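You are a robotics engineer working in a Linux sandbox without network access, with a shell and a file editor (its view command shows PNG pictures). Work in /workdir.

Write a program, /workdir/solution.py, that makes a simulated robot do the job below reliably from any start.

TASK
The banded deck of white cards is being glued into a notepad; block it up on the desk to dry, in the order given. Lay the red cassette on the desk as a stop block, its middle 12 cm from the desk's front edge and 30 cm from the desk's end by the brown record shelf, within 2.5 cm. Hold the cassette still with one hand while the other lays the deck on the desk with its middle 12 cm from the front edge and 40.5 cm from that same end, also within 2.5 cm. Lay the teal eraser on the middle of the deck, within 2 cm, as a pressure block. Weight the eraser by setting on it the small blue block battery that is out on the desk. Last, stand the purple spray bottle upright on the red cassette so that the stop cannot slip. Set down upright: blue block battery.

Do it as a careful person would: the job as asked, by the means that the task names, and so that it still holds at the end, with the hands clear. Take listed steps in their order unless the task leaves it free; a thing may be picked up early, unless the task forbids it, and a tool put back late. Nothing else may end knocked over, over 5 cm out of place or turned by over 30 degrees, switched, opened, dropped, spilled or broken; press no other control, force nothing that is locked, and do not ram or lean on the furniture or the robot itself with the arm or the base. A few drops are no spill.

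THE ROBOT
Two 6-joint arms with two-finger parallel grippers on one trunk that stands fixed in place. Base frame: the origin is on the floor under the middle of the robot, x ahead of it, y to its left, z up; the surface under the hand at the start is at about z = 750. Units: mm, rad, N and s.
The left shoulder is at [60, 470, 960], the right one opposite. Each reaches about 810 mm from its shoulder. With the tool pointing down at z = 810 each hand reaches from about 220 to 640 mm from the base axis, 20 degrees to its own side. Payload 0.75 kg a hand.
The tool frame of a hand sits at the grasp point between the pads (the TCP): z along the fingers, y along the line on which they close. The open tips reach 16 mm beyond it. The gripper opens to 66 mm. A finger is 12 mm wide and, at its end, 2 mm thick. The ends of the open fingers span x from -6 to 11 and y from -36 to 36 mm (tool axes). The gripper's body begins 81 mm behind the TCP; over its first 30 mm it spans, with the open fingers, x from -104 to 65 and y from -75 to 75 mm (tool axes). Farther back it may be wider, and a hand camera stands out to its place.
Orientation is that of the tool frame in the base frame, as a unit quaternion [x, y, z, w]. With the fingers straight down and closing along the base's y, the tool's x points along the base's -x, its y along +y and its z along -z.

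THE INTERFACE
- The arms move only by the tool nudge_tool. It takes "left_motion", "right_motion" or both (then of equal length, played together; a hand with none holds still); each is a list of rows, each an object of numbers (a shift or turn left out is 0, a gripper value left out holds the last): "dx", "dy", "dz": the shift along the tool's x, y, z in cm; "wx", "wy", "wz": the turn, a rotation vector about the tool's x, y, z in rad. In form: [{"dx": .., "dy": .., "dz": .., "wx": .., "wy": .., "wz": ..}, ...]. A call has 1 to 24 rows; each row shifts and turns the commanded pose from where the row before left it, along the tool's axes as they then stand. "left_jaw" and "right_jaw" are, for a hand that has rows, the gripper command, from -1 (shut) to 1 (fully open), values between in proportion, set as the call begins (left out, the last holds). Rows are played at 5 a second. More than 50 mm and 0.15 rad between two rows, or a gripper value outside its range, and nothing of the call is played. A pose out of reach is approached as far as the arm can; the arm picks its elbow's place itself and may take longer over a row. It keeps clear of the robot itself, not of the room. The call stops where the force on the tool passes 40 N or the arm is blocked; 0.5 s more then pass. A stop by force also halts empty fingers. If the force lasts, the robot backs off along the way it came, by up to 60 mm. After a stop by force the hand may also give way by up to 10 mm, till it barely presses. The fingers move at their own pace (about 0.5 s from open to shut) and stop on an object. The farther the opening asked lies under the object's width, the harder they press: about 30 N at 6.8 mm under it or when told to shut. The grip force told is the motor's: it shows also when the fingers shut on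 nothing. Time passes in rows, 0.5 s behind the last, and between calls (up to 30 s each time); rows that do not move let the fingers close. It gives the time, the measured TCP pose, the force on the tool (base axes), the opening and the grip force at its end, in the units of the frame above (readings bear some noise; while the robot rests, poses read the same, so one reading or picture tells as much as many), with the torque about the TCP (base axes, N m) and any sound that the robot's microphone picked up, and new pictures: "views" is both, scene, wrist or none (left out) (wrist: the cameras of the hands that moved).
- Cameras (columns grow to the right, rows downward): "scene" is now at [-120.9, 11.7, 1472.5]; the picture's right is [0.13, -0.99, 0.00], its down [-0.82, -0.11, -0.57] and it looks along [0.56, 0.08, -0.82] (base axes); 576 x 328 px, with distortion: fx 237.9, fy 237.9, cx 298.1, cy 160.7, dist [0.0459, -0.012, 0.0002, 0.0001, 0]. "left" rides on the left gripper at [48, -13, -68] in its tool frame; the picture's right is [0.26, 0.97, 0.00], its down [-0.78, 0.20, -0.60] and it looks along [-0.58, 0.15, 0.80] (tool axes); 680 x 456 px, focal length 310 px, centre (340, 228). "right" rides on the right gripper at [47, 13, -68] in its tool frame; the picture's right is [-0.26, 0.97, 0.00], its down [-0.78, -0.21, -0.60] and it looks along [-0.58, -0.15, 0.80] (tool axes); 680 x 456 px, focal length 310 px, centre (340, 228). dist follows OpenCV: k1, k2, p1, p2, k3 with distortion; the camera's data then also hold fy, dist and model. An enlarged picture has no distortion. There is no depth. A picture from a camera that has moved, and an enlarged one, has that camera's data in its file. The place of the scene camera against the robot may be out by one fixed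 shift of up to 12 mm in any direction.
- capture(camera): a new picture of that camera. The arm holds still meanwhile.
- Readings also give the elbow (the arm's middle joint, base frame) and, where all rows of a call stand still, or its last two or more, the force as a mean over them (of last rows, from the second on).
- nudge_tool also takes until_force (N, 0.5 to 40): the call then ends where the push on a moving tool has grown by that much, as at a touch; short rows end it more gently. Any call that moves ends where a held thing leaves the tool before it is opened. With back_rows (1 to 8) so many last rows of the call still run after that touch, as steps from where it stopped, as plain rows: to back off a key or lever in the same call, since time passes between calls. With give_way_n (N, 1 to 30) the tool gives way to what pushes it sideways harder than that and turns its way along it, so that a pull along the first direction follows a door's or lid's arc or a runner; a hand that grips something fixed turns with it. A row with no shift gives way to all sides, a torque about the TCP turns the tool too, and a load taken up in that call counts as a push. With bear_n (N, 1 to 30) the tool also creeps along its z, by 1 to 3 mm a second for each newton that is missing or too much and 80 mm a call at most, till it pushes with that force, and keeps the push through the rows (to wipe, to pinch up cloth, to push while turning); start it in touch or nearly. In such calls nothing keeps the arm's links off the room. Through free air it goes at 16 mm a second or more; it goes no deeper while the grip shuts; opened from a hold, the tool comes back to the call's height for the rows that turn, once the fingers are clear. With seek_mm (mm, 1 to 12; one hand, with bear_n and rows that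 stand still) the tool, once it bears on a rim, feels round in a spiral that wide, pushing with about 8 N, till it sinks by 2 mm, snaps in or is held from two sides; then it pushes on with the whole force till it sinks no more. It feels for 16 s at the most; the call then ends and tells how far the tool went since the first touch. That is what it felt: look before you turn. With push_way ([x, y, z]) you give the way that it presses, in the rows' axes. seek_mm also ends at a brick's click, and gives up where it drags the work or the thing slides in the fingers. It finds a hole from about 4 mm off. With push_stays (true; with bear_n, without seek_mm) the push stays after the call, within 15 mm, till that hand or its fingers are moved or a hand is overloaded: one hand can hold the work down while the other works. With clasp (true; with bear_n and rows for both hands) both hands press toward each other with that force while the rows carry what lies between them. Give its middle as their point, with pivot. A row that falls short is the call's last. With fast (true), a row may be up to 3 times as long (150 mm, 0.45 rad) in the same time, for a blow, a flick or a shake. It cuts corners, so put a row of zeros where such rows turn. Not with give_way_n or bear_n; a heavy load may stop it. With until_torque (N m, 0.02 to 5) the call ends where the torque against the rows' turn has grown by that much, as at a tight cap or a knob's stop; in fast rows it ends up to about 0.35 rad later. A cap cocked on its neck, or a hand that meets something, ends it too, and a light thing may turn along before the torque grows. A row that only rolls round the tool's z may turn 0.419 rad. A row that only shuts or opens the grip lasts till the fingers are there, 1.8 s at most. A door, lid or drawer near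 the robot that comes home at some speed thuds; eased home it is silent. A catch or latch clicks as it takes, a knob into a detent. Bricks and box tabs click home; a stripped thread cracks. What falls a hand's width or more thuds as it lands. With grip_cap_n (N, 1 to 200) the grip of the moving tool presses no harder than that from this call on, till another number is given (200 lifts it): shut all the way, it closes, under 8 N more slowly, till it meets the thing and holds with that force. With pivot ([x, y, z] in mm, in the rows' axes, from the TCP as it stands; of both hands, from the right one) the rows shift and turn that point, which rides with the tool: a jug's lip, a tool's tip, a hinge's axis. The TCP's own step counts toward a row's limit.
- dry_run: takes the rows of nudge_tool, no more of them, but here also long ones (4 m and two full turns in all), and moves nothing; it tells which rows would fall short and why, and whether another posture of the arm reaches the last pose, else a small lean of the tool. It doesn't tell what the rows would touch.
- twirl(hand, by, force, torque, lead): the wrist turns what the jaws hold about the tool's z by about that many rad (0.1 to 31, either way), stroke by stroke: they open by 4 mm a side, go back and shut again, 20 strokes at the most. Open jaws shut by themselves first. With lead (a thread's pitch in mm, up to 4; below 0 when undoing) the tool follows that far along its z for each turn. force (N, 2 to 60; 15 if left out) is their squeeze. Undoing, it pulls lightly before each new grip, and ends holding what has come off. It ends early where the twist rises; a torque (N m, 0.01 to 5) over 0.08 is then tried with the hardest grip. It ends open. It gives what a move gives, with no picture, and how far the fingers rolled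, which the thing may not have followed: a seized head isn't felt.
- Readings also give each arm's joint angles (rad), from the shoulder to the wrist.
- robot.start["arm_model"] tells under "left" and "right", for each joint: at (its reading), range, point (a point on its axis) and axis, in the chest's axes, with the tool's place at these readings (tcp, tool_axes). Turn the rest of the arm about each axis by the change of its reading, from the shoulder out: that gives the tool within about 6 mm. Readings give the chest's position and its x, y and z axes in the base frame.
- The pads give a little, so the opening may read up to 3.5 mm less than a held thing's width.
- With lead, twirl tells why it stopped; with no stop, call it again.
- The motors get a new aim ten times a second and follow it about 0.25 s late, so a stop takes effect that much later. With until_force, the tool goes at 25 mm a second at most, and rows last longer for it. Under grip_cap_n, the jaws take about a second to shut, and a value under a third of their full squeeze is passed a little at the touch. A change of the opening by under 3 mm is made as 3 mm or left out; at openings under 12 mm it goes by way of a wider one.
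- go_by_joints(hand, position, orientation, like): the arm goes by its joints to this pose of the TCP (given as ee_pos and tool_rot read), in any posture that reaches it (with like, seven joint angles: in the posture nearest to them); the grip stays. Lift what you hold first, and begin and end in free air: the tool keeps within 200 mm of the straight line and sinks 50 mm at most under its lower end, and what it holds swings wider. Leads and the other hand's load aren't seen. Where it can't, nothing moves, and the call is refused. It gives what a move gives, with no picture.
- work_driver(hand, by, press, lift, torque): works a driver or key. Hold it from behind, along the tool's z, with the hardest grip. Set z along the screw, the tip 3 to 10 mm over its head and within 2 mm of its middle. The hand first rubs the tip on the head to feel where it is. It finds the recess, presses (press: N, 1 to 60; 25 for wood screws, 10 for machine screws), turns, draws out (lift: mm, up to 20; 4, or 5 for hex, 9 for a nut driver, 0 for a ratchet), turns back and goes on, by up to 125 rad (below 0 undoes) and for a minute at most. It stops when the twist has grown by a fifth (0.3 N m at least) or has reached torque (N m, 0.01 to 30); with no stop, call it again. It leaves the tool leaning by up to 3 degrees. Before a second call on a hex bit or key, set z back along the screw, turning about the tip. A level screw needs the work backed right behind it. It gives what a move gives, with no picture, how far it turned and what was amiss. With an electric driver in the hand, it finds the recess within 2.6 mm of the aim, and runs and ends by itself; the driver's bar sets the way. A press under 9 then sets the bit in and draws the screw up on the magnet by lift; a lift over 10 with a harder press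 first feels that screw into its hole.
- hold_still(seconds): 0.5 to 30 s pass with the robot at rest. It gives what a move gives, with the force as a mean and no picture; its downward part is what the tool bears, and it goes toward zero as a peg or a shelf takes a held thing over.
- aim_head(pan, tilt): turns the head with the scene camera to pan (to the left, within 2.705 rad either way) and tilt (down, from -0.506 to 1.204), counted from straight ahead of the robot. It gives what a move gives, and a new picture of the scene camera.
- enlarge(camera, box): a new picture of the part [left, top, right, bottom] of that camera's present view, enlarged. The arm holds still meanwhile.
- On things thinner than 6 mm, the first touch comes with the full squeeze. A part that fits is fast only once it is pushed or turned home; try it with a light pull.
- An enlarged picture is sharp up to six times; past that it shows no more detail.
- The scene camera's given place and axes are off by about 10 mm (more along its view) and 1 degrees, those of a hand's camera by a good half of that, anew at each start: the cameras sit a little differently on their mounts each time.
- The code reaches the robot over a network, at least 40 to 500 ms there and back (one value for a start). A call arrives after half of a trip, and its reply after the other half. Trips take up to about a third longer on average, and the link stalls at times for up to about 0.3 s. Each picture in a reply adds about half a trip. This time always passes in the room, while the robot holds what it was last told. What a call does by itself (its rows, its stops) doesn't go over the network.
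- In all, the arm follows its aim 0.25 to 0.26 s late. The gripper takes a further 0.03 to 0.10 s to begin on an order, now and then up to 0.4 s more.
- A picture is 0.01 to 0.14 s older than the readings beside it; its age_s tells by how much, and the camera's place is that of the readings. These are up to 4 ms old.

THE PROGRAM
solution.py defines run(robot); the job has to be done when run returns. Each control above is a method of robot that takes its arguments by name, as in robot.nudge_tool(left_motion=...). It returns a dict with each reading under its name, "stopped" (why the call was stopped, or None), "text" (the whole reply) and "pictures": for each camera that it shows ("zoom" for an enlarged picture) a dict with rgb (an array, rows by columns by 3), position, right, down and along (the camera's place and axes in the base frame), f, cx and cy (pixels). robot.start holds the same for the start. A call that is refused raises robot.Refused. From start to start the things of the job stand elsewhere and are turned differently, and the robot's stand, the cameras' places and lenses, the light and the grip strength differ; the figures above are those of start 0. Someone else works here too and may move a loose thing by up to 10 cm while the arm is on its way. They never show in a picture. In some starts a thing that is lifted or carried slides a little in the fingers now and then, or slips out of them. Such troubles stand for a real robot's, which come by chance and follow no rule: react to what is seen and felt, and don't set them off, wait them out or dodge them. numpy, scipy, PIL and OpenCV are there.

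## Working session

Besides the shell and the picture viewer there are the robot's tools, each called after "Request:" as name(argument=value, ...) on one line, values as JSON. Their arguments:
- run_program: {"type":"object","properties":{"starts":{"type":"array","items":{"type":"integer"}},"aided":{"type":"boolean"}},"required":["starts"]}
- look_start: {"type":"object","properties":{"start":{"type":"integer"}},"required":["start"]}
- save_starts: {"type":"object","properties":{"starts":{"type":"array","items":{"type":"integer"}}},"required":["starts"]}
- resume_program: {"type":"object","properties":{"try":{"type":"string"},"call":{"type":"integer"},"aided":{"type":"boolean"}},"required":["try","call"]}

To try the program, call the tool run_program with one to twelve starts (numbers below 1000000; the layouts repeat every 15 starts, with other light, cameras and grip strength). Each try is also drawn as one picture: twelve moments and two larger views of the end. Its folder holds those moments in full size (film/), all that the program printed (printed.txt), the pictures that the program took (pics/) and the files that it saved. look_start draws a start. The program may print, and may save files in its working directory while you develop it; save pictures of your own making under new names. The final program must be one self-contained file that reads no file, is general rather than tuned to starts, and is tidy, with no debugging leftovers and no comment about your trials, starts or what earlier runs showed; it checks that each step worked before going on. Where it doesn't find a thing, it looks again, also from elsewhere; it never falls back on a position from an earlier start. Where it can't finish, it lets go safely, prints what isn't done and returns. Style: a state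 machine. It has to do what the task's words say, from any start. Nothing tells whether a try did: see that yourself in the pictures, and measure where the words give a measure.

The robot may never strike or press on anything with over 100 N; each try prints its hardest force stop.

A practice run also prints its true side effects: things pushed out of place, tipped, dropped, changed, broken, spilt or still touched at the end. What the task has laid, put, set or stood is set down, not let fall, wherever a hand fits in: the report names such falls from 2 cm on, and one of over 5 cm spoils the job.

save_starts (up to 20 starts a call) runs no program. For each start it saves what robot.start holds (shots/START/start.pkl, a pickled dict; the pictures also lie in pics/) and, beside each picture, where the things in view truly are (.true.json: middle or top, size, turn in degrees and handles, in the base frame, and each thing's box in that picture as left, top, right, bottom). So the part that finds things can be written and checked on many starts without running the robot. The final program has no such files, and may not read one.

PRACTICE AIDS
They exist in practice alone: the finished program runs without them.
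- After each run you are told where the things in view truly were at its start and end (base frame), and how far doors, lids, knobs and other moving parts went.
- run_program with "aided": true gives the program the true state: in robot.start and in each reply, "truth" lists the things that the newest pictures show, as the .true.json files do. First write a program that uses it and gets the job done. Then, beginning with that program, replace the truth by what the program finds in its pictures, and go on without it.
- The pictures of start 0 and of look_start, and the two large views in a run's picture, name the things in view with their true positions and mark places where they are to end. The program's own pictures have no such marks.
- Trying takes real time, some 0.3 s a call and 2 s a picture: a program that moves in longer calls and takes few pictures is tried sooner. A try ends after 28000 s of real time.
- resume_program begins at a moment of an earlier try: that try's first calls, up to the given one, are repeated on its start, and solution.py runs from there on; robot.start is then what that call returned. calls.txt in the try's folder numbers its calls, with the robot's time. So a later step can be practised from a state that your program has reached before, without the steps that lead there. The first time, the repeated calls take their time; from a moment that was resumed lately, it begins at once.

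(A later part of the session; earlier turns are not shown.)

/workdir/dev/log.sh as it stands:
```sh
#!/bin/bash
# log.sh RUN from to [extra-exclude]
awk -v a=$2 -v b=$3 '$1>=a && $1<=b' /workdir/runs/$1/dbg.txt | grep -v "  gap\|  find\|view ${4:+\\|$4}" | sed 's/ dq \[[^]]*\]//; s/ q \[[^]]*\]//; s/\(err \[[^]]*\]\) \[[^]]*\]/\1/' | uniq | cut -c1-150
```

Request:
run_program(starts=[60,63,64,68], aided=true)

```text
start 60: the program ran to its end; ended at 1847 s after 592 calls; force stops 0; side effects: spray tipped; spray on the floor; picture: runs/018_start60/film.png
truly, at the start (base frame, mm): cassette middle [261.0, 133.0, 755.0], turned -90.0 degrees; desk front top [345.0, -700.0, 750.0], turned -90.0 degrees; banded card deck middle [268.0, -119.0, 755.0], turned -90.0 degrees; eraser middle [336.0, -198.0, 756.0], turned -90.0 degrees; block battery middle [476.0, -23.0, 774.0], turned 59.0 degrees; desk cleaner bottle middle [369.0, 183.0, 862.0], turned 48.0 degrees; desk cleaner bottle trigger middle [349.0, 160.0, 930.0], turned to -0.0 degrees (shut 0.0, open 20.0); card reader middle [585.0, -100.0, 763.0], turned -90.0 degrees; memory card middle [556.0, -9.0, 751.0], turned -80.0 degrees; usb dock middle [600.0, -220.0, 764.0], turned -90.0 degrees; memory card middle [566.0, 38.0, 751.0], turned -105.0 degrees; reader cord middle [633.0, -167.0, 754.0]; usb stick middle [555.0, -334.0, 754.0], turned -20.0 degrees; crumpled paper ball middle [551.0, 291.0, 770.0], turned -90.0 degrees; usb stick middle [597.0, -320.0, 754.0], turned -12.0 degrees; mobile phone middle [620.0, 200.0, 754.0], turned -84.0 degrees
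truly, at the end (base frame, mm): cassette middle [321.0, 44.0, 755.0], turned -89.0 degrees; desk front top [345.0, -700.0, 750.0], turned -90.0 degrees; banded card deck middle [320.0, -60.0, 755.0], turned -89.0 degrees; eraser middle [323.0, -56.0, 767.0], turned -89.0 degrees; block battery middle [325.0, -57.0, 797.0], turned 90.0 degrees; pitch wheel middle [555.0, -565.0, 790.0], turned to -0.0 degrees (shut -40.0, open 40.0); modulation wheel middle [555.0, -595.0, 790.0], turned to -0.0 degrees (shut 0.0, open 80.0)
truly, parts that move: desk cleaner bottle trigger turns from 0 (shut) to 20 (open) degrees: -0 at the start, -0 to -0 on the way, -0 at the end; pitch wheel turns from -40 (shut) to 40 (open) degrees: -0 at the start, -0 to -0 on the way, -0 at the end; volume slider slides from 0 (shut) to 44 (open) mm: 22 at the start, 22 to 22 on the way, 22 at the end; modulation wheel turns from 0 (shut) to 80 (open) degrees: -0 at the start, -0 to -0 on the way, -0 at the end; tape rewind key slides from 0 (shut) to 2 (open) mm: -0 at the start, -0 to -0 on the way, -0 at the end; tape play key slides from 0 (shut) to 2 (open) mm: -0 at the start, -0 to -0 on the way, -0 at the end; tape forward key slides from 0 (shut) to 2 (open) mm: -0 at the start, -0 to -0 on the way, -0 at the end; tape stop key slides from 0 (shut) to 2 (open) mm: -0 at the start, -0 to -0 on the way, -0 at the end
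CARRY: hook
CHOOSE: the bottle is not to be seen
CHOOSE: the bottle is not to be seen
CHOOSE: the bottle is not to be seen
CHOOSE: the bottle is not to be seen
CHOOSE: the bottle is not to be seen
CHOOSE: the bottle is not to be seen
CHOOSE: the bottle is not to be seen
CHOOSE: the bottle is not to be seen
CHOOSE: the bottle is not to be seen
CHOOSE: the bottle is not to be seen
not done: bottle
t 1847.3 calls 592 views 219 cpu 359

start 63: the program ran to its end; ended at 1485 s after 562 calls; force stops 0; side effects: spray tipped; spray on the floor; paper ball was pushed out of place; spray was dropped, not set down; picture: runs/018_start63/film.png
truly, at the start (base frame, mm): cassette middle [332.0, 147.0, 755.0], turned -90.0 degrees; desk front top [395.0, -700.0, 750.0], turned -90.0 degrees; banded card deck middle [304.0, -210.0, 755.0], turned -90.0 degrees; eraser middle [474.0, -163.0, 756.0], turned -90.0 degrees; block battery middle [478.0, 57.0, 774.0], turned 88.0 degrees; desk cleaner bottle middle [433.0, 228.0, 862.0], turned -49.0 degrees; desk cleaner bottle trigger middle [413.0, 251.0, 930.0], turned to -0.0 degrees (shut 0.0, open 20.0); card reader middle [635.0, -100.0, 763.0], turned -90.0 degrees; usb dock middle [650.0, -220.0, 764.0], turned -90.0 degrees; usb stick middle [605.0, -334.0, 754.0], turned -20.0 degrees; memory card middle [606.0, -9.0, 751.0], turned -80.0 degrees; usb stick middle [647.0, -320.0, 754.0], turned -12.0 degrees; reader cord middle [683.0, -167.0, 754.0]; memory card middle [616.0, 38.0, 751.0], turned -105.0 degrees; mobile phone middle [670.0, 200.0, 754.0], turned -84.0 degrees; usb stick middle [678.0, -355.0, 754.0], turned 10.0 degrees
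truly, at the end (base frame, mm): cassette middle [373.0, 43.0, 755.0], turned -90.0 degrees; desk front top [395.0, -700.0, 750.0], turned -90.0 degrees; banded card deck middle [365.0, -70.0, 755.0], turned -90.0 degrees; eraser middle [369.0, -65.0, 767.0], turned -91.0 degrees; block battery middle [369.0, -64.0, 797.0], turned 88.0 degrees; desk cleaner bottle middle [63.0, 611.0, 22.0], turned -112.0 degrees
truly, parts that move: desk cleaner bottle trigger turns from 0 (shut) to 20 (open) degrees: -0 at the start, -0 to -0 on the way, -0 at the end; tape rewind key slides from 0 (shut) to 2 (open) mm: -0 at the start, -0 to -0 on the way, -0 at the end; tape play key slides from 0 (shut) to 2 (open) mm: -0 at the start, -0 to -0 on the way, -0 at the end; top drawer unit drawer slides from 0 (shut) to 455 (open) mm: 0 at the start, 0 to 0 on the way, 0 at the end; pitch wheel turns from -40 (shut) to 40 (open) degrees: -0 at the start, -0 to -0 on the way, -0 at the end; microphone switch turns from -10 (shut) to 10 (open) degrees: -10 at the start, -10 to -10 on the way, -10 at the end; tape eject key slides from 0 (shut) to 2 (open) mm: -0 at the start, -0 to -0 on the way, -0 at the end; tape forward key slides from 0 (shut) to 2 (open) mm: -0 at the start, -0 to -0 on the way, -0 at the end
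CARRY: stopped in row 6 (left hand): the held thing left the tool; the commanded pose is now the measured one
CARRY: out of reach for the left hand
CHECK: the bottle is not to be seen
CHOOSE: the bottle is not to be seen
CHOOSE: the bottle is not to be seen
CHOOSE: the bottle is not to be seen
CHOOSE: the bottle is not to be seen
CHOOSE: the bottle is not to be seen
CHOOSE: the bottle is not to be seen
CHOOSE: the bottle is not to be seen
CHOOSE: the bottle is not to be seen
not done: bottle
t 1485.1 calls 562 views 213 cpu 300

start 64: the program ran to its end; ended at 1481 s after 492 calls; force stops 0; side effects: spray tipped; picture: runs/018_start64/film.png
truly, at the start (base frame, mm): cassette middle [325.0, 247.0, 755.0], turned -90.0 degrees; desk front top [395.0, -650.0, 750.0], turned -90.0 degrees; banded card deck middle [342.0, -97.0, 755.0], turned -90.0 degrees; eraser middle [493.0, -217.0, 756.0], turned -90.0 degrees; block battery middle [466.0, 40.0, 774.0], turned -124.0 degrees; desk cleaner bottle middle [440.0, 278.0, 862.0], turned 17.0 degrees; desk cleaner bottle trigger middle [410.0, 269.0, 930.0], turned to -0.0 degrees (shut 0.0, open 20.0); crumpled paper ball middle [601.0, 341.0, 770.0], turned -90.0 degrees; mobile phone middle [670.0, 250.0, 754.0], turned -84.0 degrees; memory card middle [616.0, 88.0, 751.0], turned -105.0 degrees
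truly, at the end (base frame, mm): cassette middle [372.0, 94.0, 755.0], turned -89.0 degrees; desk front top [395.0, -650.0, 750.0], turned -90.0 degrees; banded card deck middle [368.0, -9.0, 755.0], turned -90.0 degrees; eraser middle [369.0, -6.0, 767.0], turned -89.0 degrees; block battery middle [368.0, -8.0, 797.0], turned -92.0 degrees; desk cleaner bottle middle [560.0, 634.0, 82.0], turned 3.0 degrees
truly, parts that move: desk cleaner bottle trigger turns from 0 (shut) to 20 (open) degrees: -0 at the start, -0 to -0 on the way, -0 at the end; top drawer unit drawer slides from 0 (shut) to 455 (open) mm: 0 at the start, 0 to 0 on the way, 0 at the end; tape play key slides from 0 (shut) to 2 (open) mm: -0 at the start, -0 to -0 on the way, -0 at the end; tape rewind key slides from 0 (shut) to 2 (open) mm: -0 at the start, -0 to -0 on the way, -0 at the end; tape forward key slides from 0 (shut) to 2 (open) mm: -0 at the start, -0 to -0 on the way, -0 at the end; tape stop key slides from 0 (shut) to 2 (open) mm: -0 at the start, -0 to -0 on the way, -0 at the end; pitch wheel turns from -40 (shut) to 40 (open) degrees: -0 at the start, -0 to -0 on the way, -0 at the end; modulation wheel turns from 0 (shut) to 80 (open) degrees: -0 at the start, -0 to -0 on the way, -0 at the end
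CARRY: hook
CHOOSE: the bottle is not to be seen
CHOOSE: the bottle is not to be seen
CHOOSE: the bottle is not to be seen
CHOOSE: the bottle is not to be seen
CHOOSE: the bottle is not to be seen
CHOOSE: the bottle is not to be seen
CHOOSE: the bottle is not to be seen
CHOOSE: the bottle is not to be seen
CHOOSE: the bottle is not to be seen
CHOOSE: the bottle is not to be seen
not done: bottle
t 1481.1 calls 492 views 187 cpu 294

start 68: the program ran to its end; ended at 1691 s after 610 calls; force stops 0; side effects: spray tipped; spray was dropped, not set down; picture: runs/018_start68/film.png
truly, at the start (base frame, mm): cassette middle [336.0, 68.0, 755.0], turned -90.0 degrees; desk front top [395.0, -750.0, 750.0], turned -90.0 degrees; banded card deck middle [335.0, -252.0, 755.0], turned -90.0 degrees; eraser middle [488.0, -238.0, 756.0], turned -90.0 degrees; block battery middle [514.0, -61.0, 774.0], turned -64.0 degrees; desk cleaner bottle middle [461.0, 168.0, 862.0], turned -1.0 degrees; desk cleaner bottle trigger middle [430.0, 168.0, 930.0], turned to -0.0 degrees (shut 0.0, open 20.0); card reader middle [635.0, -150.0, 763.0], turned -90.0 degrees; usb dock middle [650.0, -270.0, 764.0], turned -90.0 degrees; usb stick middle [605.0, -384.0, 754.0], turned -20.0 degrees; memory card middle [606.0, -59.0, 751.0], turned -80.0 degrees; usb stick middle [647.0, -370.0, 754.0], turned -12.0 degrees; reader cord middle [683.0, -217.0, 754.0]; memory card middle [616.0, -12.0, 751.0], turned -105.0 degrees
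truly, at the end (base frame, mm): cassette middle [371.0, -8.0, 755.0], turned -91.0 degrees; desk front top [395.0, -750.0, 750.0], turned -90.0 degrees; banded card deck middle [365.0, -111.0, 755.0], turned -90.0 degrees; eraser middle [366.0, -107.0, 767.0], turned -90.0 degrees; block battery middle [368.0, -107.0, 797.0], turned -91.0 degrees; desk cleaner bottle middle [552.0, 515.0, 82.0], turned -20.0 degrees
truly, parts that move: desk cleaner bottle trigger turns from 0 (shut) to 20 (open) degrees: -0 at the start, -0 to -0 on the way, -0 at the end; top drawer unit drawer slides from 0 (shut) to 455 (open) mm: 0 at the start, 0 to 0 on the way, 0 at the end; tape rewind key slides from 0 (shut) to 2 (open) mm: -0 at the start, -0 to -0 on the way, -0 at the end; microphone switch turns from -10 (shut) to 10 (open) degrees: -10 at the start, -10 to -10 on the way, -10 at the end; tape eject key slides from 0 (shut) to 2 (open) mm: -0 at the start, -0 to -0 on the way, -0 at the end; tape play key slides from 0 (shut) to 2 (open) mm: -0 at the start, -0 to -0 on the way, -0 at the end; tape forward key slides from 0 (shut) to 2 (open) mm: -0 at the start, -0 to -0 on the way, -0 at the end; tape stop key slides from 0 (shut) to 2 (open) mm: -0 at the start, -0 to -0 on the way, -0 at the end
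CARRY: hook
CHOOSE: need at least one array to concatenate
CHOOSE: the bottle is not to be seen
CHOOSE: the bottle is not to be seen
CHOOSE: the bottle is not to be seen
CHOOSE: the bottle is not to be seen
CHOOSE: the bottle is not to be seen
CHOOSE: need at least one array to concatenate
CHOOSE: the bottle is not to be seen
CHOOSE: the bottle is not to be seen
CHOOSE: the bottle is not to be seen
not done: bottle
t 1690.6 calls 610 views 223 cpu 341
```

```bash
cd /workdir && for s in 60 64 68; do echo == $s; grep -B4 -A12 -m1 "HOOK drops" runs/018_start$s/dbg.txt | grep -v "view\|find" | cut -c1-210; done; echo == 63; grep -B8 -A110 -m1 "STOPPED" runs/018_start63/dbg.txt | grep -v "view\|find" | sed 's/\[[^]]*\] dq \[[^]]*\]//' | cut -c1-190
```

```text
== 60
 484.0 #205 load bottle [ 1.  -0.5  2.8  0.  -0.  -0. ] (380.1 186.1 776.2 y46.1 t1.2) true(374.4 191.1 773 y48 t1) gap 23.6
 488.9 #206   glide left (358.1 271.0 966.5 y-140.4 t31.0) err [-1.3  0.6 -3.7] [-0.7 -0.3 -0.2] dq [  5.   4.   4. -12.  -4.  11.] F [13.6, -4.6, -5.4] gap 23.6
 488.9 #206 SAID HOOK drops bottle (377.7 189.1 777.3 y43.8 t24.1)
 493.9 #208   glide left (357.0 294.6 1002.2 y-140.4 t30.2) err [ 0.2 -0.7  4.5] [ 1.3  0.3 -0.1] dq [ -7. -11.   4.  19.  -3.  -7.] F [1.5, -1.7, -8.4] gap 65.6
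 495.7 #209   gap left 0 0.0 (357.6 294.4 1007.9 y-140.2 t31.2)
 495.7 #209 SAID CARRY: hook
 495.7 #209 RECOVER
 495.7 #209 PUT_BACK
 499.4 #211   gap left 56 56.0 (357.7 294.3 1008.5 y-140.4 t31.2)
 502.9 #212   glide left (357.6 321.3 1053.0 y-140.4 t31.2) err [-0.3  1.9  3.4] [ 0.6 -0.3 -0.1] dq [ -7. -10.   0.   2.   2.   1.] F [1.0, -3.4, -8.0] gap 56.0
 502.9 #213 trace bottle [69] False (381.9 209.3 752.8 y43.8 t0.0) true(445.4 1242.7 -14 y126 t95) sup 0.10 shown 1.00
 502.9 #213 watch 69 cass 0.87/1.00 deck 0.84/0.62 eras 0.80/0.46 batt 0.82/1.00 bott 0.08/1.00 DOUBT bottle
 508.2 #214   travel left (200.0 420.0 1100.0 y151.4 t0.0) err [-0.6  1.1 -0.4] q [ 0.33 -0.67  2.03 -0.02  1.85 -0.15] gap 56.0
== 64
 480.6 #204 load bottle [-0.2 -0.3  0.   0.   0.   0.4] (439.4 283.5 781.1 y16.0 t1.2) true(447.1 280.8 779 y17 t1) gap 23.7
 485.3 #205   glide left (489.6 361.8 972.6 y-167.7 t25.9) err [0.6 2.9 1.6] [-0.3 -0.7 -0. ] dq [-3. -7.  3. -8. -5. -1.] F [-16.5, -0.1, -7.1] gap 23.7
 485.3 #205 SAID HOOK drops bottle (441.9 287.7 787.7 y13.0 t25.2)
 489.4 #207   glide left (500.1 380.0 1016.9 y-167.8 t25.9) err [0.9 1.5 4.5] [ 0.3 -0.3 -0.3] dq [ -5.  -3. -11.   4.   7.   6.] F [-13.5, -0.5, -2.6] gap 66.0
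 491.2 #208   gap left 0 0.0 (501.4 381.4 1021.9 y-167.4 t25.9)
 491.2 #208 SAID CARRY: hook
 491.2 #208 RECOVER
 491.2 #208 PUT_BACK
 494.6 #210   gap left 56 56.1 (501.9 381.4 1021.6 y-167.4 t25.9)
 498.0 #211   glide left (512.9 401.2 1068.3 y-167.4 t25.9) err [-1.5  1.2  8.5] [ 0.6 -1.2 -0.1] dq [ -4. -21.   3.   4.  -5.   5.] F [-24.3, -2.1, -12.0] gap 56.1
 498.0 #212 trace bottle [67] False (454.7 301.7 750.7 y13.0 t0.0) true(569.5 634.5 -3 y3 t59) sup -0.02 shown 1.00
 498.0 #212 watch 67 cass 0.86/1.00 deck 0.76/0.64 eras 0.77/0.43 batt 0.72/1.00 bott 0.02/1.00 DOUBT bottle
 503.4 #213   travel left (200.0 420.0 1100.0 y151.4 t0.0) err [-0.4  1.7  1.3] q [ 0.31 -0.69  2.02  0.06  1.77 -0.12] gap 56.1
== 68
 497.0 #236 load bottle [ 1.1  0.4  1.1 -0.   0.   0. ] (459.7 172.1 778.4 y-0.4 t1.6) true(467.5 169.8 777 y-1 t1) gap 23.8
 501.0 #237   glide left (528.9 222.8 970.7 y1.6 t14.7) err [0.9 0.2 0.3] [0.3 0.3 0.6] dq [ 2.  1. -3. -7. -1. -7.] F [-23.0, 7.9, -10.9] gap 23.8
 501.0 #237 SAID HOOK drops bottle (461.5 173.8 783.9 y-4.1 t25.5)
 504.6 #239   glide left (531.0 233.8 1017.1 y1.4 t15.0) err [-0.7 -0.2  2.3] [-0.1  0.1  0.2] dq [ 1. -4. -1.  0.  3. -1.] F [-1.4, 0.6, -7.8] gap 65.7
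 506.2 #240   gap left 0 0.0 (530.4 234.8 1020.2 y1.5 t15.3)
 506.2 #240 SAID CARRY: hook
 506.2 #240 RECOVER
 506.2 #240 PUT_BACK
 509.0 #242   gap left 56 55.9 (530.5 234.8 1024.3 y1.4 t15.4)
 512.2 #243   glide left (531.3 248.6 1074.4 y1.4 t15.4) err [-0.9  0.6  3.5] [-0.3  0.6  0.2] dq [ -1. -17.  18.  -0. -13.  -4.] F [-24.0, 8.2, -12.2] gap 55.9
 512.2 #244 trace bottle [77] False (461.8 182.1 748.8 y-4.0 t0.0) true(560.9 511.8 -5 y-20 t61) sup 0.06 shown 1.00
 512.2 #244 watch 77 cass 0.85/1.00 deck 0.86/0.62 eras 0.76/0.42 batt 0.74/1.00 bott 0.10/1.00 DOUBT bottle
 520.4 #246   travel left (200.0 420.0 1100.0 y151.4 t0.0) err [-2.   0.9  0.9] q [ 0.35 -0.69  2.02 -0.03  1.78 -0.1 ] gap 55.9
== 63
 420.8 #198   gap left 56 55.9 (435.9 222.1 1018.8 y130.9 t10.8)
 422.6 #199   glide left (436.5 221.9 997.3 y131.2 t10.0) err [-0.4 -0.1  1.7]  F [2.1, -1.9, 6.4] gap 55.9
 424.9 #200   glide left (440.6 217.3 961.9 y131.2 t10.0) err [-0.8 -0.2 -1.1]  F [2.3, -0.4, 6.9] gap 55.9
 426.3 #201   gap left 0 23.6 (440.8 217.3 960.5 y131.0 t9.7)
 428.5 #202   glide left (440.8 217.3 990.2 y131.0 t9.7) err [-2.3  0.4 -7. ]  F [-1.5, 1.0, -15.1] gap 23.6
 429.5 #204 load bottle [  0.8   0.1 -13.4   0.   -0.    0. ] (432.8 222.2 761.8 y-49.3 t1.3) true(433.2 224.8 756 y-49 t1) gap 23.6
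 431.9 #205 STOPPED stopped in row 6 (left hand): the held thing left the tool; the commanded pose is now the measured one
 431.9 #205 SAID CARRY: stopped in row 6 (left hand): the held thing left the tool; the commanded pose is now the measured one
 431.9 #205 RECOVER
 431.9 #205 PUT_BACK
 435.0 #207   gap left 56 55.9 (438.2 216.8 1012.1 y130.8 t9.5)
 438.2 #208   glide left (432.7 223.4 1063.4 y130.8 t9.5) err [-1.1  1.   3.1]  F [-0.9, -0.9, -10.1] gap 55.9
 438.2 #209 watch 71 cass 0.86/1.00 deck 0.86/0.62 eras 0.77/0.43 batt 0.68/1.00 bott 0.80/1.00 DOUBT bottle
 442.5 #210   travel left (200.0 420.0 1100.0 y151.4 t0.0) err [ 1.4 -0.5  0.4] q [ 0.36 -0.66  2.   -0.06  1.81 -0.13] gap 55.9
 442.5 #211 watch 72 cass 0.85/1.00 deck 0.86/0.62 eras 0.77/0.43 batt 0.68/1.00 bott 0.81/1.00 DOUBT bottle
 442.5 #211 SEEK bottle
 442.5 #212 search bottle [73] True (427.2 224.3 752.9 y-52.3 t0.0) true(430.1 225.7 750 y-50 t0) sup 0.80 shown 1.00
 458.3 #218 search bottle [74, 75, 76] True (429.1 224.8 754.6 y-49.0 t0.1) true(430.1 225.7 750 y-50 t0) sup 0.60 shown 2.86
 458.3 #218 APPROACH
 458.3 #218 PLAN bottle left (430.9 222.5 962.7 y131.0 t9.9) -> (374.7 34.8 970.5 y90.5 t10.0) grip 0 
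 469.0 #219   gap left 66.0 66.0 (393.8 267.9 1046.8 y175.1 t36.3)
 472.6 #220   travel left (398.6 259.6 1040.4 y131.0 t9.9) err [-1.4 -0.4  1. ] q [ 0.55  0.04  1.6  -0.    1.35 -0.3 ] gap 66.0
 472.6 #221 watch 77 cass 0.86/1.00 deck 0.86/0.62 eras 0.77/0.43 batt 0.67/1.00 bott 0.80/1.00 
 473.9 #222 refit bottle [78, 77] True (428.0 224.5 754.3 y-50.3 t0.1) true(430.1 225.7 750 y-50 t0) sup 0.73 shown 1.97
 476.1 #223   glide left (423.7 228.8 1013.5 y129.7 t9.9) err [0.6 0.3 0. ]  F [-12.9, 10.1, -4.0] gap 66.0
 476.1 #224 watch 79 cass 0.85/1.00 deck 0.86/0.62 eras 0.77/0.43 batt 0.67/1.00 bott 0.84/0.94 
 476.1 #224 GRASP
 477.8 #225   gap left 56 55.9 (425.2 228.1 1012.9 y129.6 t10.1)
 479.5 #226   glide left (425.5 226.7 997.8 y129.7 t9.9) err [ 1.1 -0.2  1.7]  F [3.0, -1.5, 7.3] gap 55.9
 481.7 #227   glide left (429.5 222.0 962.3 y129.7 t9.9) err [-0.3 -1.4 -1.5]  F [3.4, -0.7, 6.8] gap 55.9
 483.1 #228   gap left 0 23.8 (428.9 219.8 960.8 y129.4 t9.8)
 485.4 #229   glide left (428.9 219.8 990.0 y129.4 t9.8) err [ -1.5   1.  -13.5]  F [0.9, -0.1, -16.0] gap 23.8
 486.4 #231 load bottle [-1.1  0.1 -0.4 -0.  -0.  -0.1] (420.4 227.0 769.7 y-50.5 t1.6) true(425.1 226.7 766 y-50 t1) gap 23.8
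 488.3 #232   glide left (427.4 220.7 992.8 y129.6 t8.5) err [ 0.2 -0.4 -4.2]  F [-1.1, 1.2, -15.4] gap 23.8
 489.3 #234 load bottle [-1.7  0.3  0.2 -0.  -0.1 -0.1] (419.3 227.7 782.1 y-50.5 t1.9) true(424.1 226.7 778 y-50 t2) gap 23.8
 493.7 #235   glide left (512.2 251.0 972.6 y131.2 t24.8) err [0.3 1.7 0.3]  F [-31.2, 10.5, -13.9] gap 23.8
 493.7 #235 SAID HOOK drops bottle (420.5 231.1 787.7 y-53.1 t26.6)
 495.1 #236 SAID CARRY: out of reach for the left hand
 495.1 #236 RECOVER
 495.1 #236 PUT_BACK
 498.0 #238   glide left (512.3 251.6 962.6 y131.1 t24.6) err [ 0.2  1.8 -0.3]  F [22.6, -6.8, 6.7] gap 66.0
 499.4 #239   glide left (512.3 251.6 962.6 y131.1 t24.6) err [ 0.7  0.  -0.8]  F [-2.7, 1.4, -7.1] gap 66.0
 500.8 #240   glide left (512.3 251.6 957.6 y131.1 t24.6) err [ 1.6 -0.1  3.6]  F [32.7, -11.1, 3.3] gap 66.0
 502.6 #241   pressed left (514.4 251.6 959.7 y130.9 t23.7) F [18.4, -6.1, 4.0] gap 66.0
 505.0 #243   gap left 56 55.9 (514.5 251.9 959.0 y130.7 t23.6)
 508.2 #244 TRULY MOVED desk cleaner bottle [464.0, 261.0, 857.0] -74.0 -> [557.0, 295.0, 772.0] -83.0 95
 508.2 #244   glide left (530.1 265.6 1006.7 y130.7 t23.6) err [ 0.4  0.6 11.6]  F [-32.2, 9.1, -10.8] gap 55.9
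 509.6 #245   gap left 79.9 66.0 (530.7 265.9 1018.4 y130.5 t22.8)
 509.6 #246 trace bottle [85] False (426.5 228.0 753.0 y-53.1 t0.0) true(558.2 285.6 735 y-83 t95) sup 0.06 shown 1.00
 509.6 #246 watch 85 cass 0.86/1.00 deck 0.86/0.62 eras 0.76/0.42 batt 0.67/1.00 bott 0.13/1.00 DOUBT bottle
 515.1 #247   travel left (200.0 420.0 1100.0 y151.4 t0.0) err [-1.6 -0.3 -1. ] q [ 0.36 -0.67  2.02 -0.06  1.8  -0.12] gap 66.0
 515.1 #248 trace bottle [86] False (426.5 228.0 753.0 y-53.1 t0.0) true(558.2 285.6 735 y-83 t95) sup 0.04 shown 1.00
 515.1 #248 watch 86 cass 0.85/1.00 deck 0.86/0.62 eras 0.77/0.43 batt 0.67/1.00 bott 0.13/1.00 DOUBT bottle
 515.1 #248 SEEK bottle
 515.1 #249 search bottle [87] True (442.7 272.7 779.0 y-84.6 t90.0) true(558.2 285.6 735 y-83 t95) sup 0.59 shown 1.00
 532.3 #255 search bottle [88, 89, 90] True (447.7 273.0 786.5 y-83.4 t84.7) true(558.2 285.6 735 y-83 t95) sup 0.68 shown 2.58
 559.3 #261 search bottle [88, 89, 90, 91, 92] True (448.0 272.9 784.9 y-83.2 t85.9) true(558.2 285.6 735 y-83 t95) sup 0.67 shown 4.47
 559.3 #261 PUT_ASIDE bottle
 559.3 #261 APPROACH
 559.3 #261 PLAN bottle left (588.8 289.7 780.2 y6.7 t4.4) -> (475.3 273.5 894.7 y-83.2 t90.0) grip 1 
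 579.2 #263   travel left (200.0 420.0 1100.0 y151.4 t0.0) err [-0.7 -1.  -0.3] q [ 0.37 -0.66  2.01 -0.06  1.81 -0.11] gap 66.0
 580.5 #264   gap left 66.0 66.0 (198.9 419.1 1099.7 y151.3 t0.1)
 588.0 #266   travel left (594.6 292.6 864.9 y6.7 t4.4) err [-0.5 -1.2  0.7] q [ 0.33  0.94  0.72 -0.01  1.54 -2.69] gap 66.0
 588.0 #267 watch 93 cass 0.85/1.00 deck 0.86/0.62 eras 0.77/0.43 batt 0.68/1.00 bott 0.73/1.00 
 589.3 #268 refit bottle [94, 93] True (448.3 273.3 784.8 y-83.3 t85.8) true(558.2 285.6 735 y-83 t95) sup 0.76 shown 1.71
 591.3 #269   glide left (592.5 291.3 829.8 y6.5 t4.4) err [ 3.  -0.7  2.2]  F [7.8, -2.9, 6.4] gap 66.0
 591.3 #270 watch 95 cass 0.85/1.00 deck 0.86/0.62 eras 0.76/0.42 batt 0.67/1.00 bott 0.71/0.88 
 591.3 #270 GRASP
 593.0 #271   gap left 47 46.9 (595.3 291.1 831.5 y6.4 t3.9)
 594.8 #272   glide left (591.4 290.8 813.9 y6.5 t4.4) err [2.5 0.5 4.5]  F [7.2, -2.0, 5.0] gap 46.9
 596.2 #273   glide left (591.4 290.8 813.9 y6.5 t4.4) err [-0.1  0.1 -0.5]  F [-6.9, 2.2, 3.2] gap 46.9
 598.4 #274   glide left (589.1 289.6 780.0 y6.5 t4.4) err [ 0.7 -1.1  0.8]  F [0.3, 0.4, 4.9] gap 46.9
 599.9 #275   gap left 0 27.7 (589.7 288.2 780.8 y7.0 t4.7)
 601.9 #276   glide left (589.7 288.2 805.3 y7.0 t4.7) err [-2.7  0.8 -7. ]  F [9.0, -3.9, -13.2] gap 27.5
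 602.9 #278 load bottle [-0.2 17.1  0.9 -0.   0.1  0. ] (445.9 271.5 787.8 y-83.1 t85.1) true(555.0 284.6 748 y-84 t85) gap 27.5
 605.3 #279   glide left (587.0 288.9 820.6 y6.9 t5.1) err [-1.4  0.7 -4.6]  F [8.3, -2.0, -12.7] gap 27.5
```

```bash
cd /workdir && dev/log.sh 018_start63 602 720 | grep -v "find\|watch" | cut -c1-200 | head -70
```

```text
 602.9 #278 load bottle [-0.2 17.1  0.9 -0.   0.1  0. ] (445.9 271.5 787.8 y-83.1 t85.1) true(555.0 284.6 748 y-84 t85) gap 27.5
 605.3 #279   glide left (587.0 288.9 820.6 y6.9 t5.1) err [-1.4  0.7 -4.6] F [8.3, -2.0, -12.7] gap 27.5
 606.3 #281 load bottle [-0.4 14.4  0.6  0.  -0.1 -0. ] (444.8 271.4 810.2 y-82.4 t84.7) true(554.2 285.6 748 y-83 t77) gap 27.5
 629.2 #286   travel left (473.0 287.7 915.0 y-171.9 t90.0) err [-1.8 -2.1 -0.7] gap 27.4
 630.3 #288 load bottle [-0.3 14.4 -7.1  0.  -0.1 -0. ] (473.7 266.7 765.2 y-173.5 t0.3) true(471.6 274.0 762 y-174 t16) gap 27.4
 632.0 #289   glide left (470.9 285.6 922.9 y-108.8 t89.7) err [-1.  -0.  -2.5] F [14.5, 0.4, -18.2] gap 27.4
 633.0 #291 load bottle [ -0.3  14.6 -10.4  -0.   -0.1  -0. ] (472.1 266.6 769.0 y-173.4 t0.5) true(470.6 274.0 769 y-174 t16) gap 27.4
 633.0 #291 SET_DOWN
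 635.0 #292   glide left (472.9 287.8 912.2 y-174.0 t90.0) err [-0.8 -1.  -1.7] F [-13.7, -1.9, 3.2] gap 27.4
 636.4 #293   glide left (472.9 287.8 912.2 y-174.0 t90.0) err [-0.5 -0.2 -0.9] F [-12.9, -0.7, 2.3] gap 27.4
 637.8 #294   glide left (472.9 287.8 907.2 y-174.0 t90.0) err [-0.2 -0.1 -0.2] F [-13.3, -1.0, 2.6] gap 27.4
 639.6 #295   pressed left (473.1 287.7 900.0 y172.9 t89.9) F [-14.8, -0.9, 4.9] gap 27.4
 645.2 #298 TRULY MOVED desk cleaner bottle [484.0, 280.0, 863.0] -174.0 -> [486.0, 323.0, 855.0] 177.0 34
 645.2 #298   glide left (468.3 338.3 901.2 y123.4 t89.5) err [ 1.7 -0.7  1.8] F [-2.3, -3.4, -1.7] gap 47.3
 645.2 #298 CHECK
 648.5 #301 TRULY MOVED desk cleaner bottle [491.0, 324.0, 855.0] 173.0 -> [496.0, 359.0, 864.0] 176.0 19
 648.5 #301   glide left (465.8 357.6 929.7 y-83.2 t90.0) err [ 1.6  0.2 -3.9] F [14.8, 0.6, -14.9] gap 66.0
 649.5 #302 refit bottle [105, 106] False (476.5 267.7 753.0 y-173.2 t0.0) true(485.5 359.7 747 y176 t19) sup 0.11 shown 1.74
 649.5 #302 trace bottle [105, 106] False (476.5 267.7 753.0 y-173.2 t0.0) true(485.5 359.7 747 y176 t19) sup 0.11 shown 1.74
 649.5 #302 refit bottle [106] False (476.5 267.7 753.0 y-173.2 t0.0) true(485.5 359.7 747 y176 t19) sup 0.07 shown 0.76
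 649.5 #302 trace bottle [106] False (476.5 267.7 753.0 y-173.2 t0.0) true(485.5 359.7 747 y176 t19) sup 0.07 shown 0.76
 649.5 #302 SEEK bottle
 656.1 #303 TRULY MOVED desk cleaner bottle [495.0, 359.0, 864.0] 176.0 -> [63.0, 610.0, 22.0] -112.0 95
 658.1 #304   travel left (200.0 420.0 1100.0 y151.4 t0.0) err [-0.3  3.3  0. ] gap 66.0
 658.1 #305 search bottle [107] False (476.5 267.7 753.0 y-173.2 t0.0) true(59.4 602.2 -15 y-112 t95) sup 0.06 shown 1.00
 676.2 #312 search bottle [108, 109, 110] False (476.5 267.7 753.0 y-173.2 t0.0) true(59.4 602.2 -15 y-112 t95) sup 0.01 shown 3.00
 676.2 #312 refit bottle [108, 109, 110] False (476.5 267.7 753.0 y-173.2 t0.0) true(59.4 602.2 -15 y-112 t95) sup 0.01 shown 3.00
 690.0 #313   travel left (200.0 420.0 1100.0 y151.4 t0.0) err [-0.8 -2.1 -1.9] gap 66.0
 709.1 #320 search bottle [111, 112, 113] False (476.5 267.7 753.0 y-173.2 t0.0) true(59.4 602.2 -15 y-112 t95) sup 0.08 shown 1.02
```

```bash
cd /workdir && ls src dev && wc -l src/*.py && cat dev/build.sh
```

```text
dev:
_all.py
ba.py
ba1.pkl
ba13.pkl
ba3.pkl
ba4.pkl
base.py
bias.py
build.sh
dims.py
ed.py
fing.pkl
fing.py
kin.py
load.py
log.sh
pics.py
rec.py
ref1.pkl
ref13.pkl
ref3.pkl
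ref4.pkl
refits.py
scen_drag.py
scen_drop.py
servo.py
show.py
solution_v012.py
src_v012
src_v014
src_v1
sum.py
tfind.py
tplan.py
util.py

src:
00_head.py
10_geometry.py
20_view.py
30_things.py
40_arm.py
50_desk.py
60_handler.py
70_job.py
   23 src/00_head.py
  213 src/10_geometry.py
  219 src/20_view.py
  303 src/30_things.py
  208 src/40_arm.py
  216 src/50_desk.py
  327 src/60_handler.py
  268 src/70_job.py
 1777 total
#!/bin/bash
# build.sh [dev [extra python lines] [extra file]]
cd /workdir
python3 - "$1" "$2" "$3" <<'P'
import glob,sys
s='\n\n\n'.join(open(f).read().strip('\n') for f in sorted(glob.glob('src/*.py')))+'\n'
if sys.argv[1]=='dev': s+=open('dev/rec.py').read()
if sys.argv[2]: s+=sys.argv[2]+'\n'+open('dev/'+sys.argv[3]).read()
compile(s,'solution.py','exec'); open('solution.py','w').write(s); print(len(s.split('\n')),'lines')
P
```

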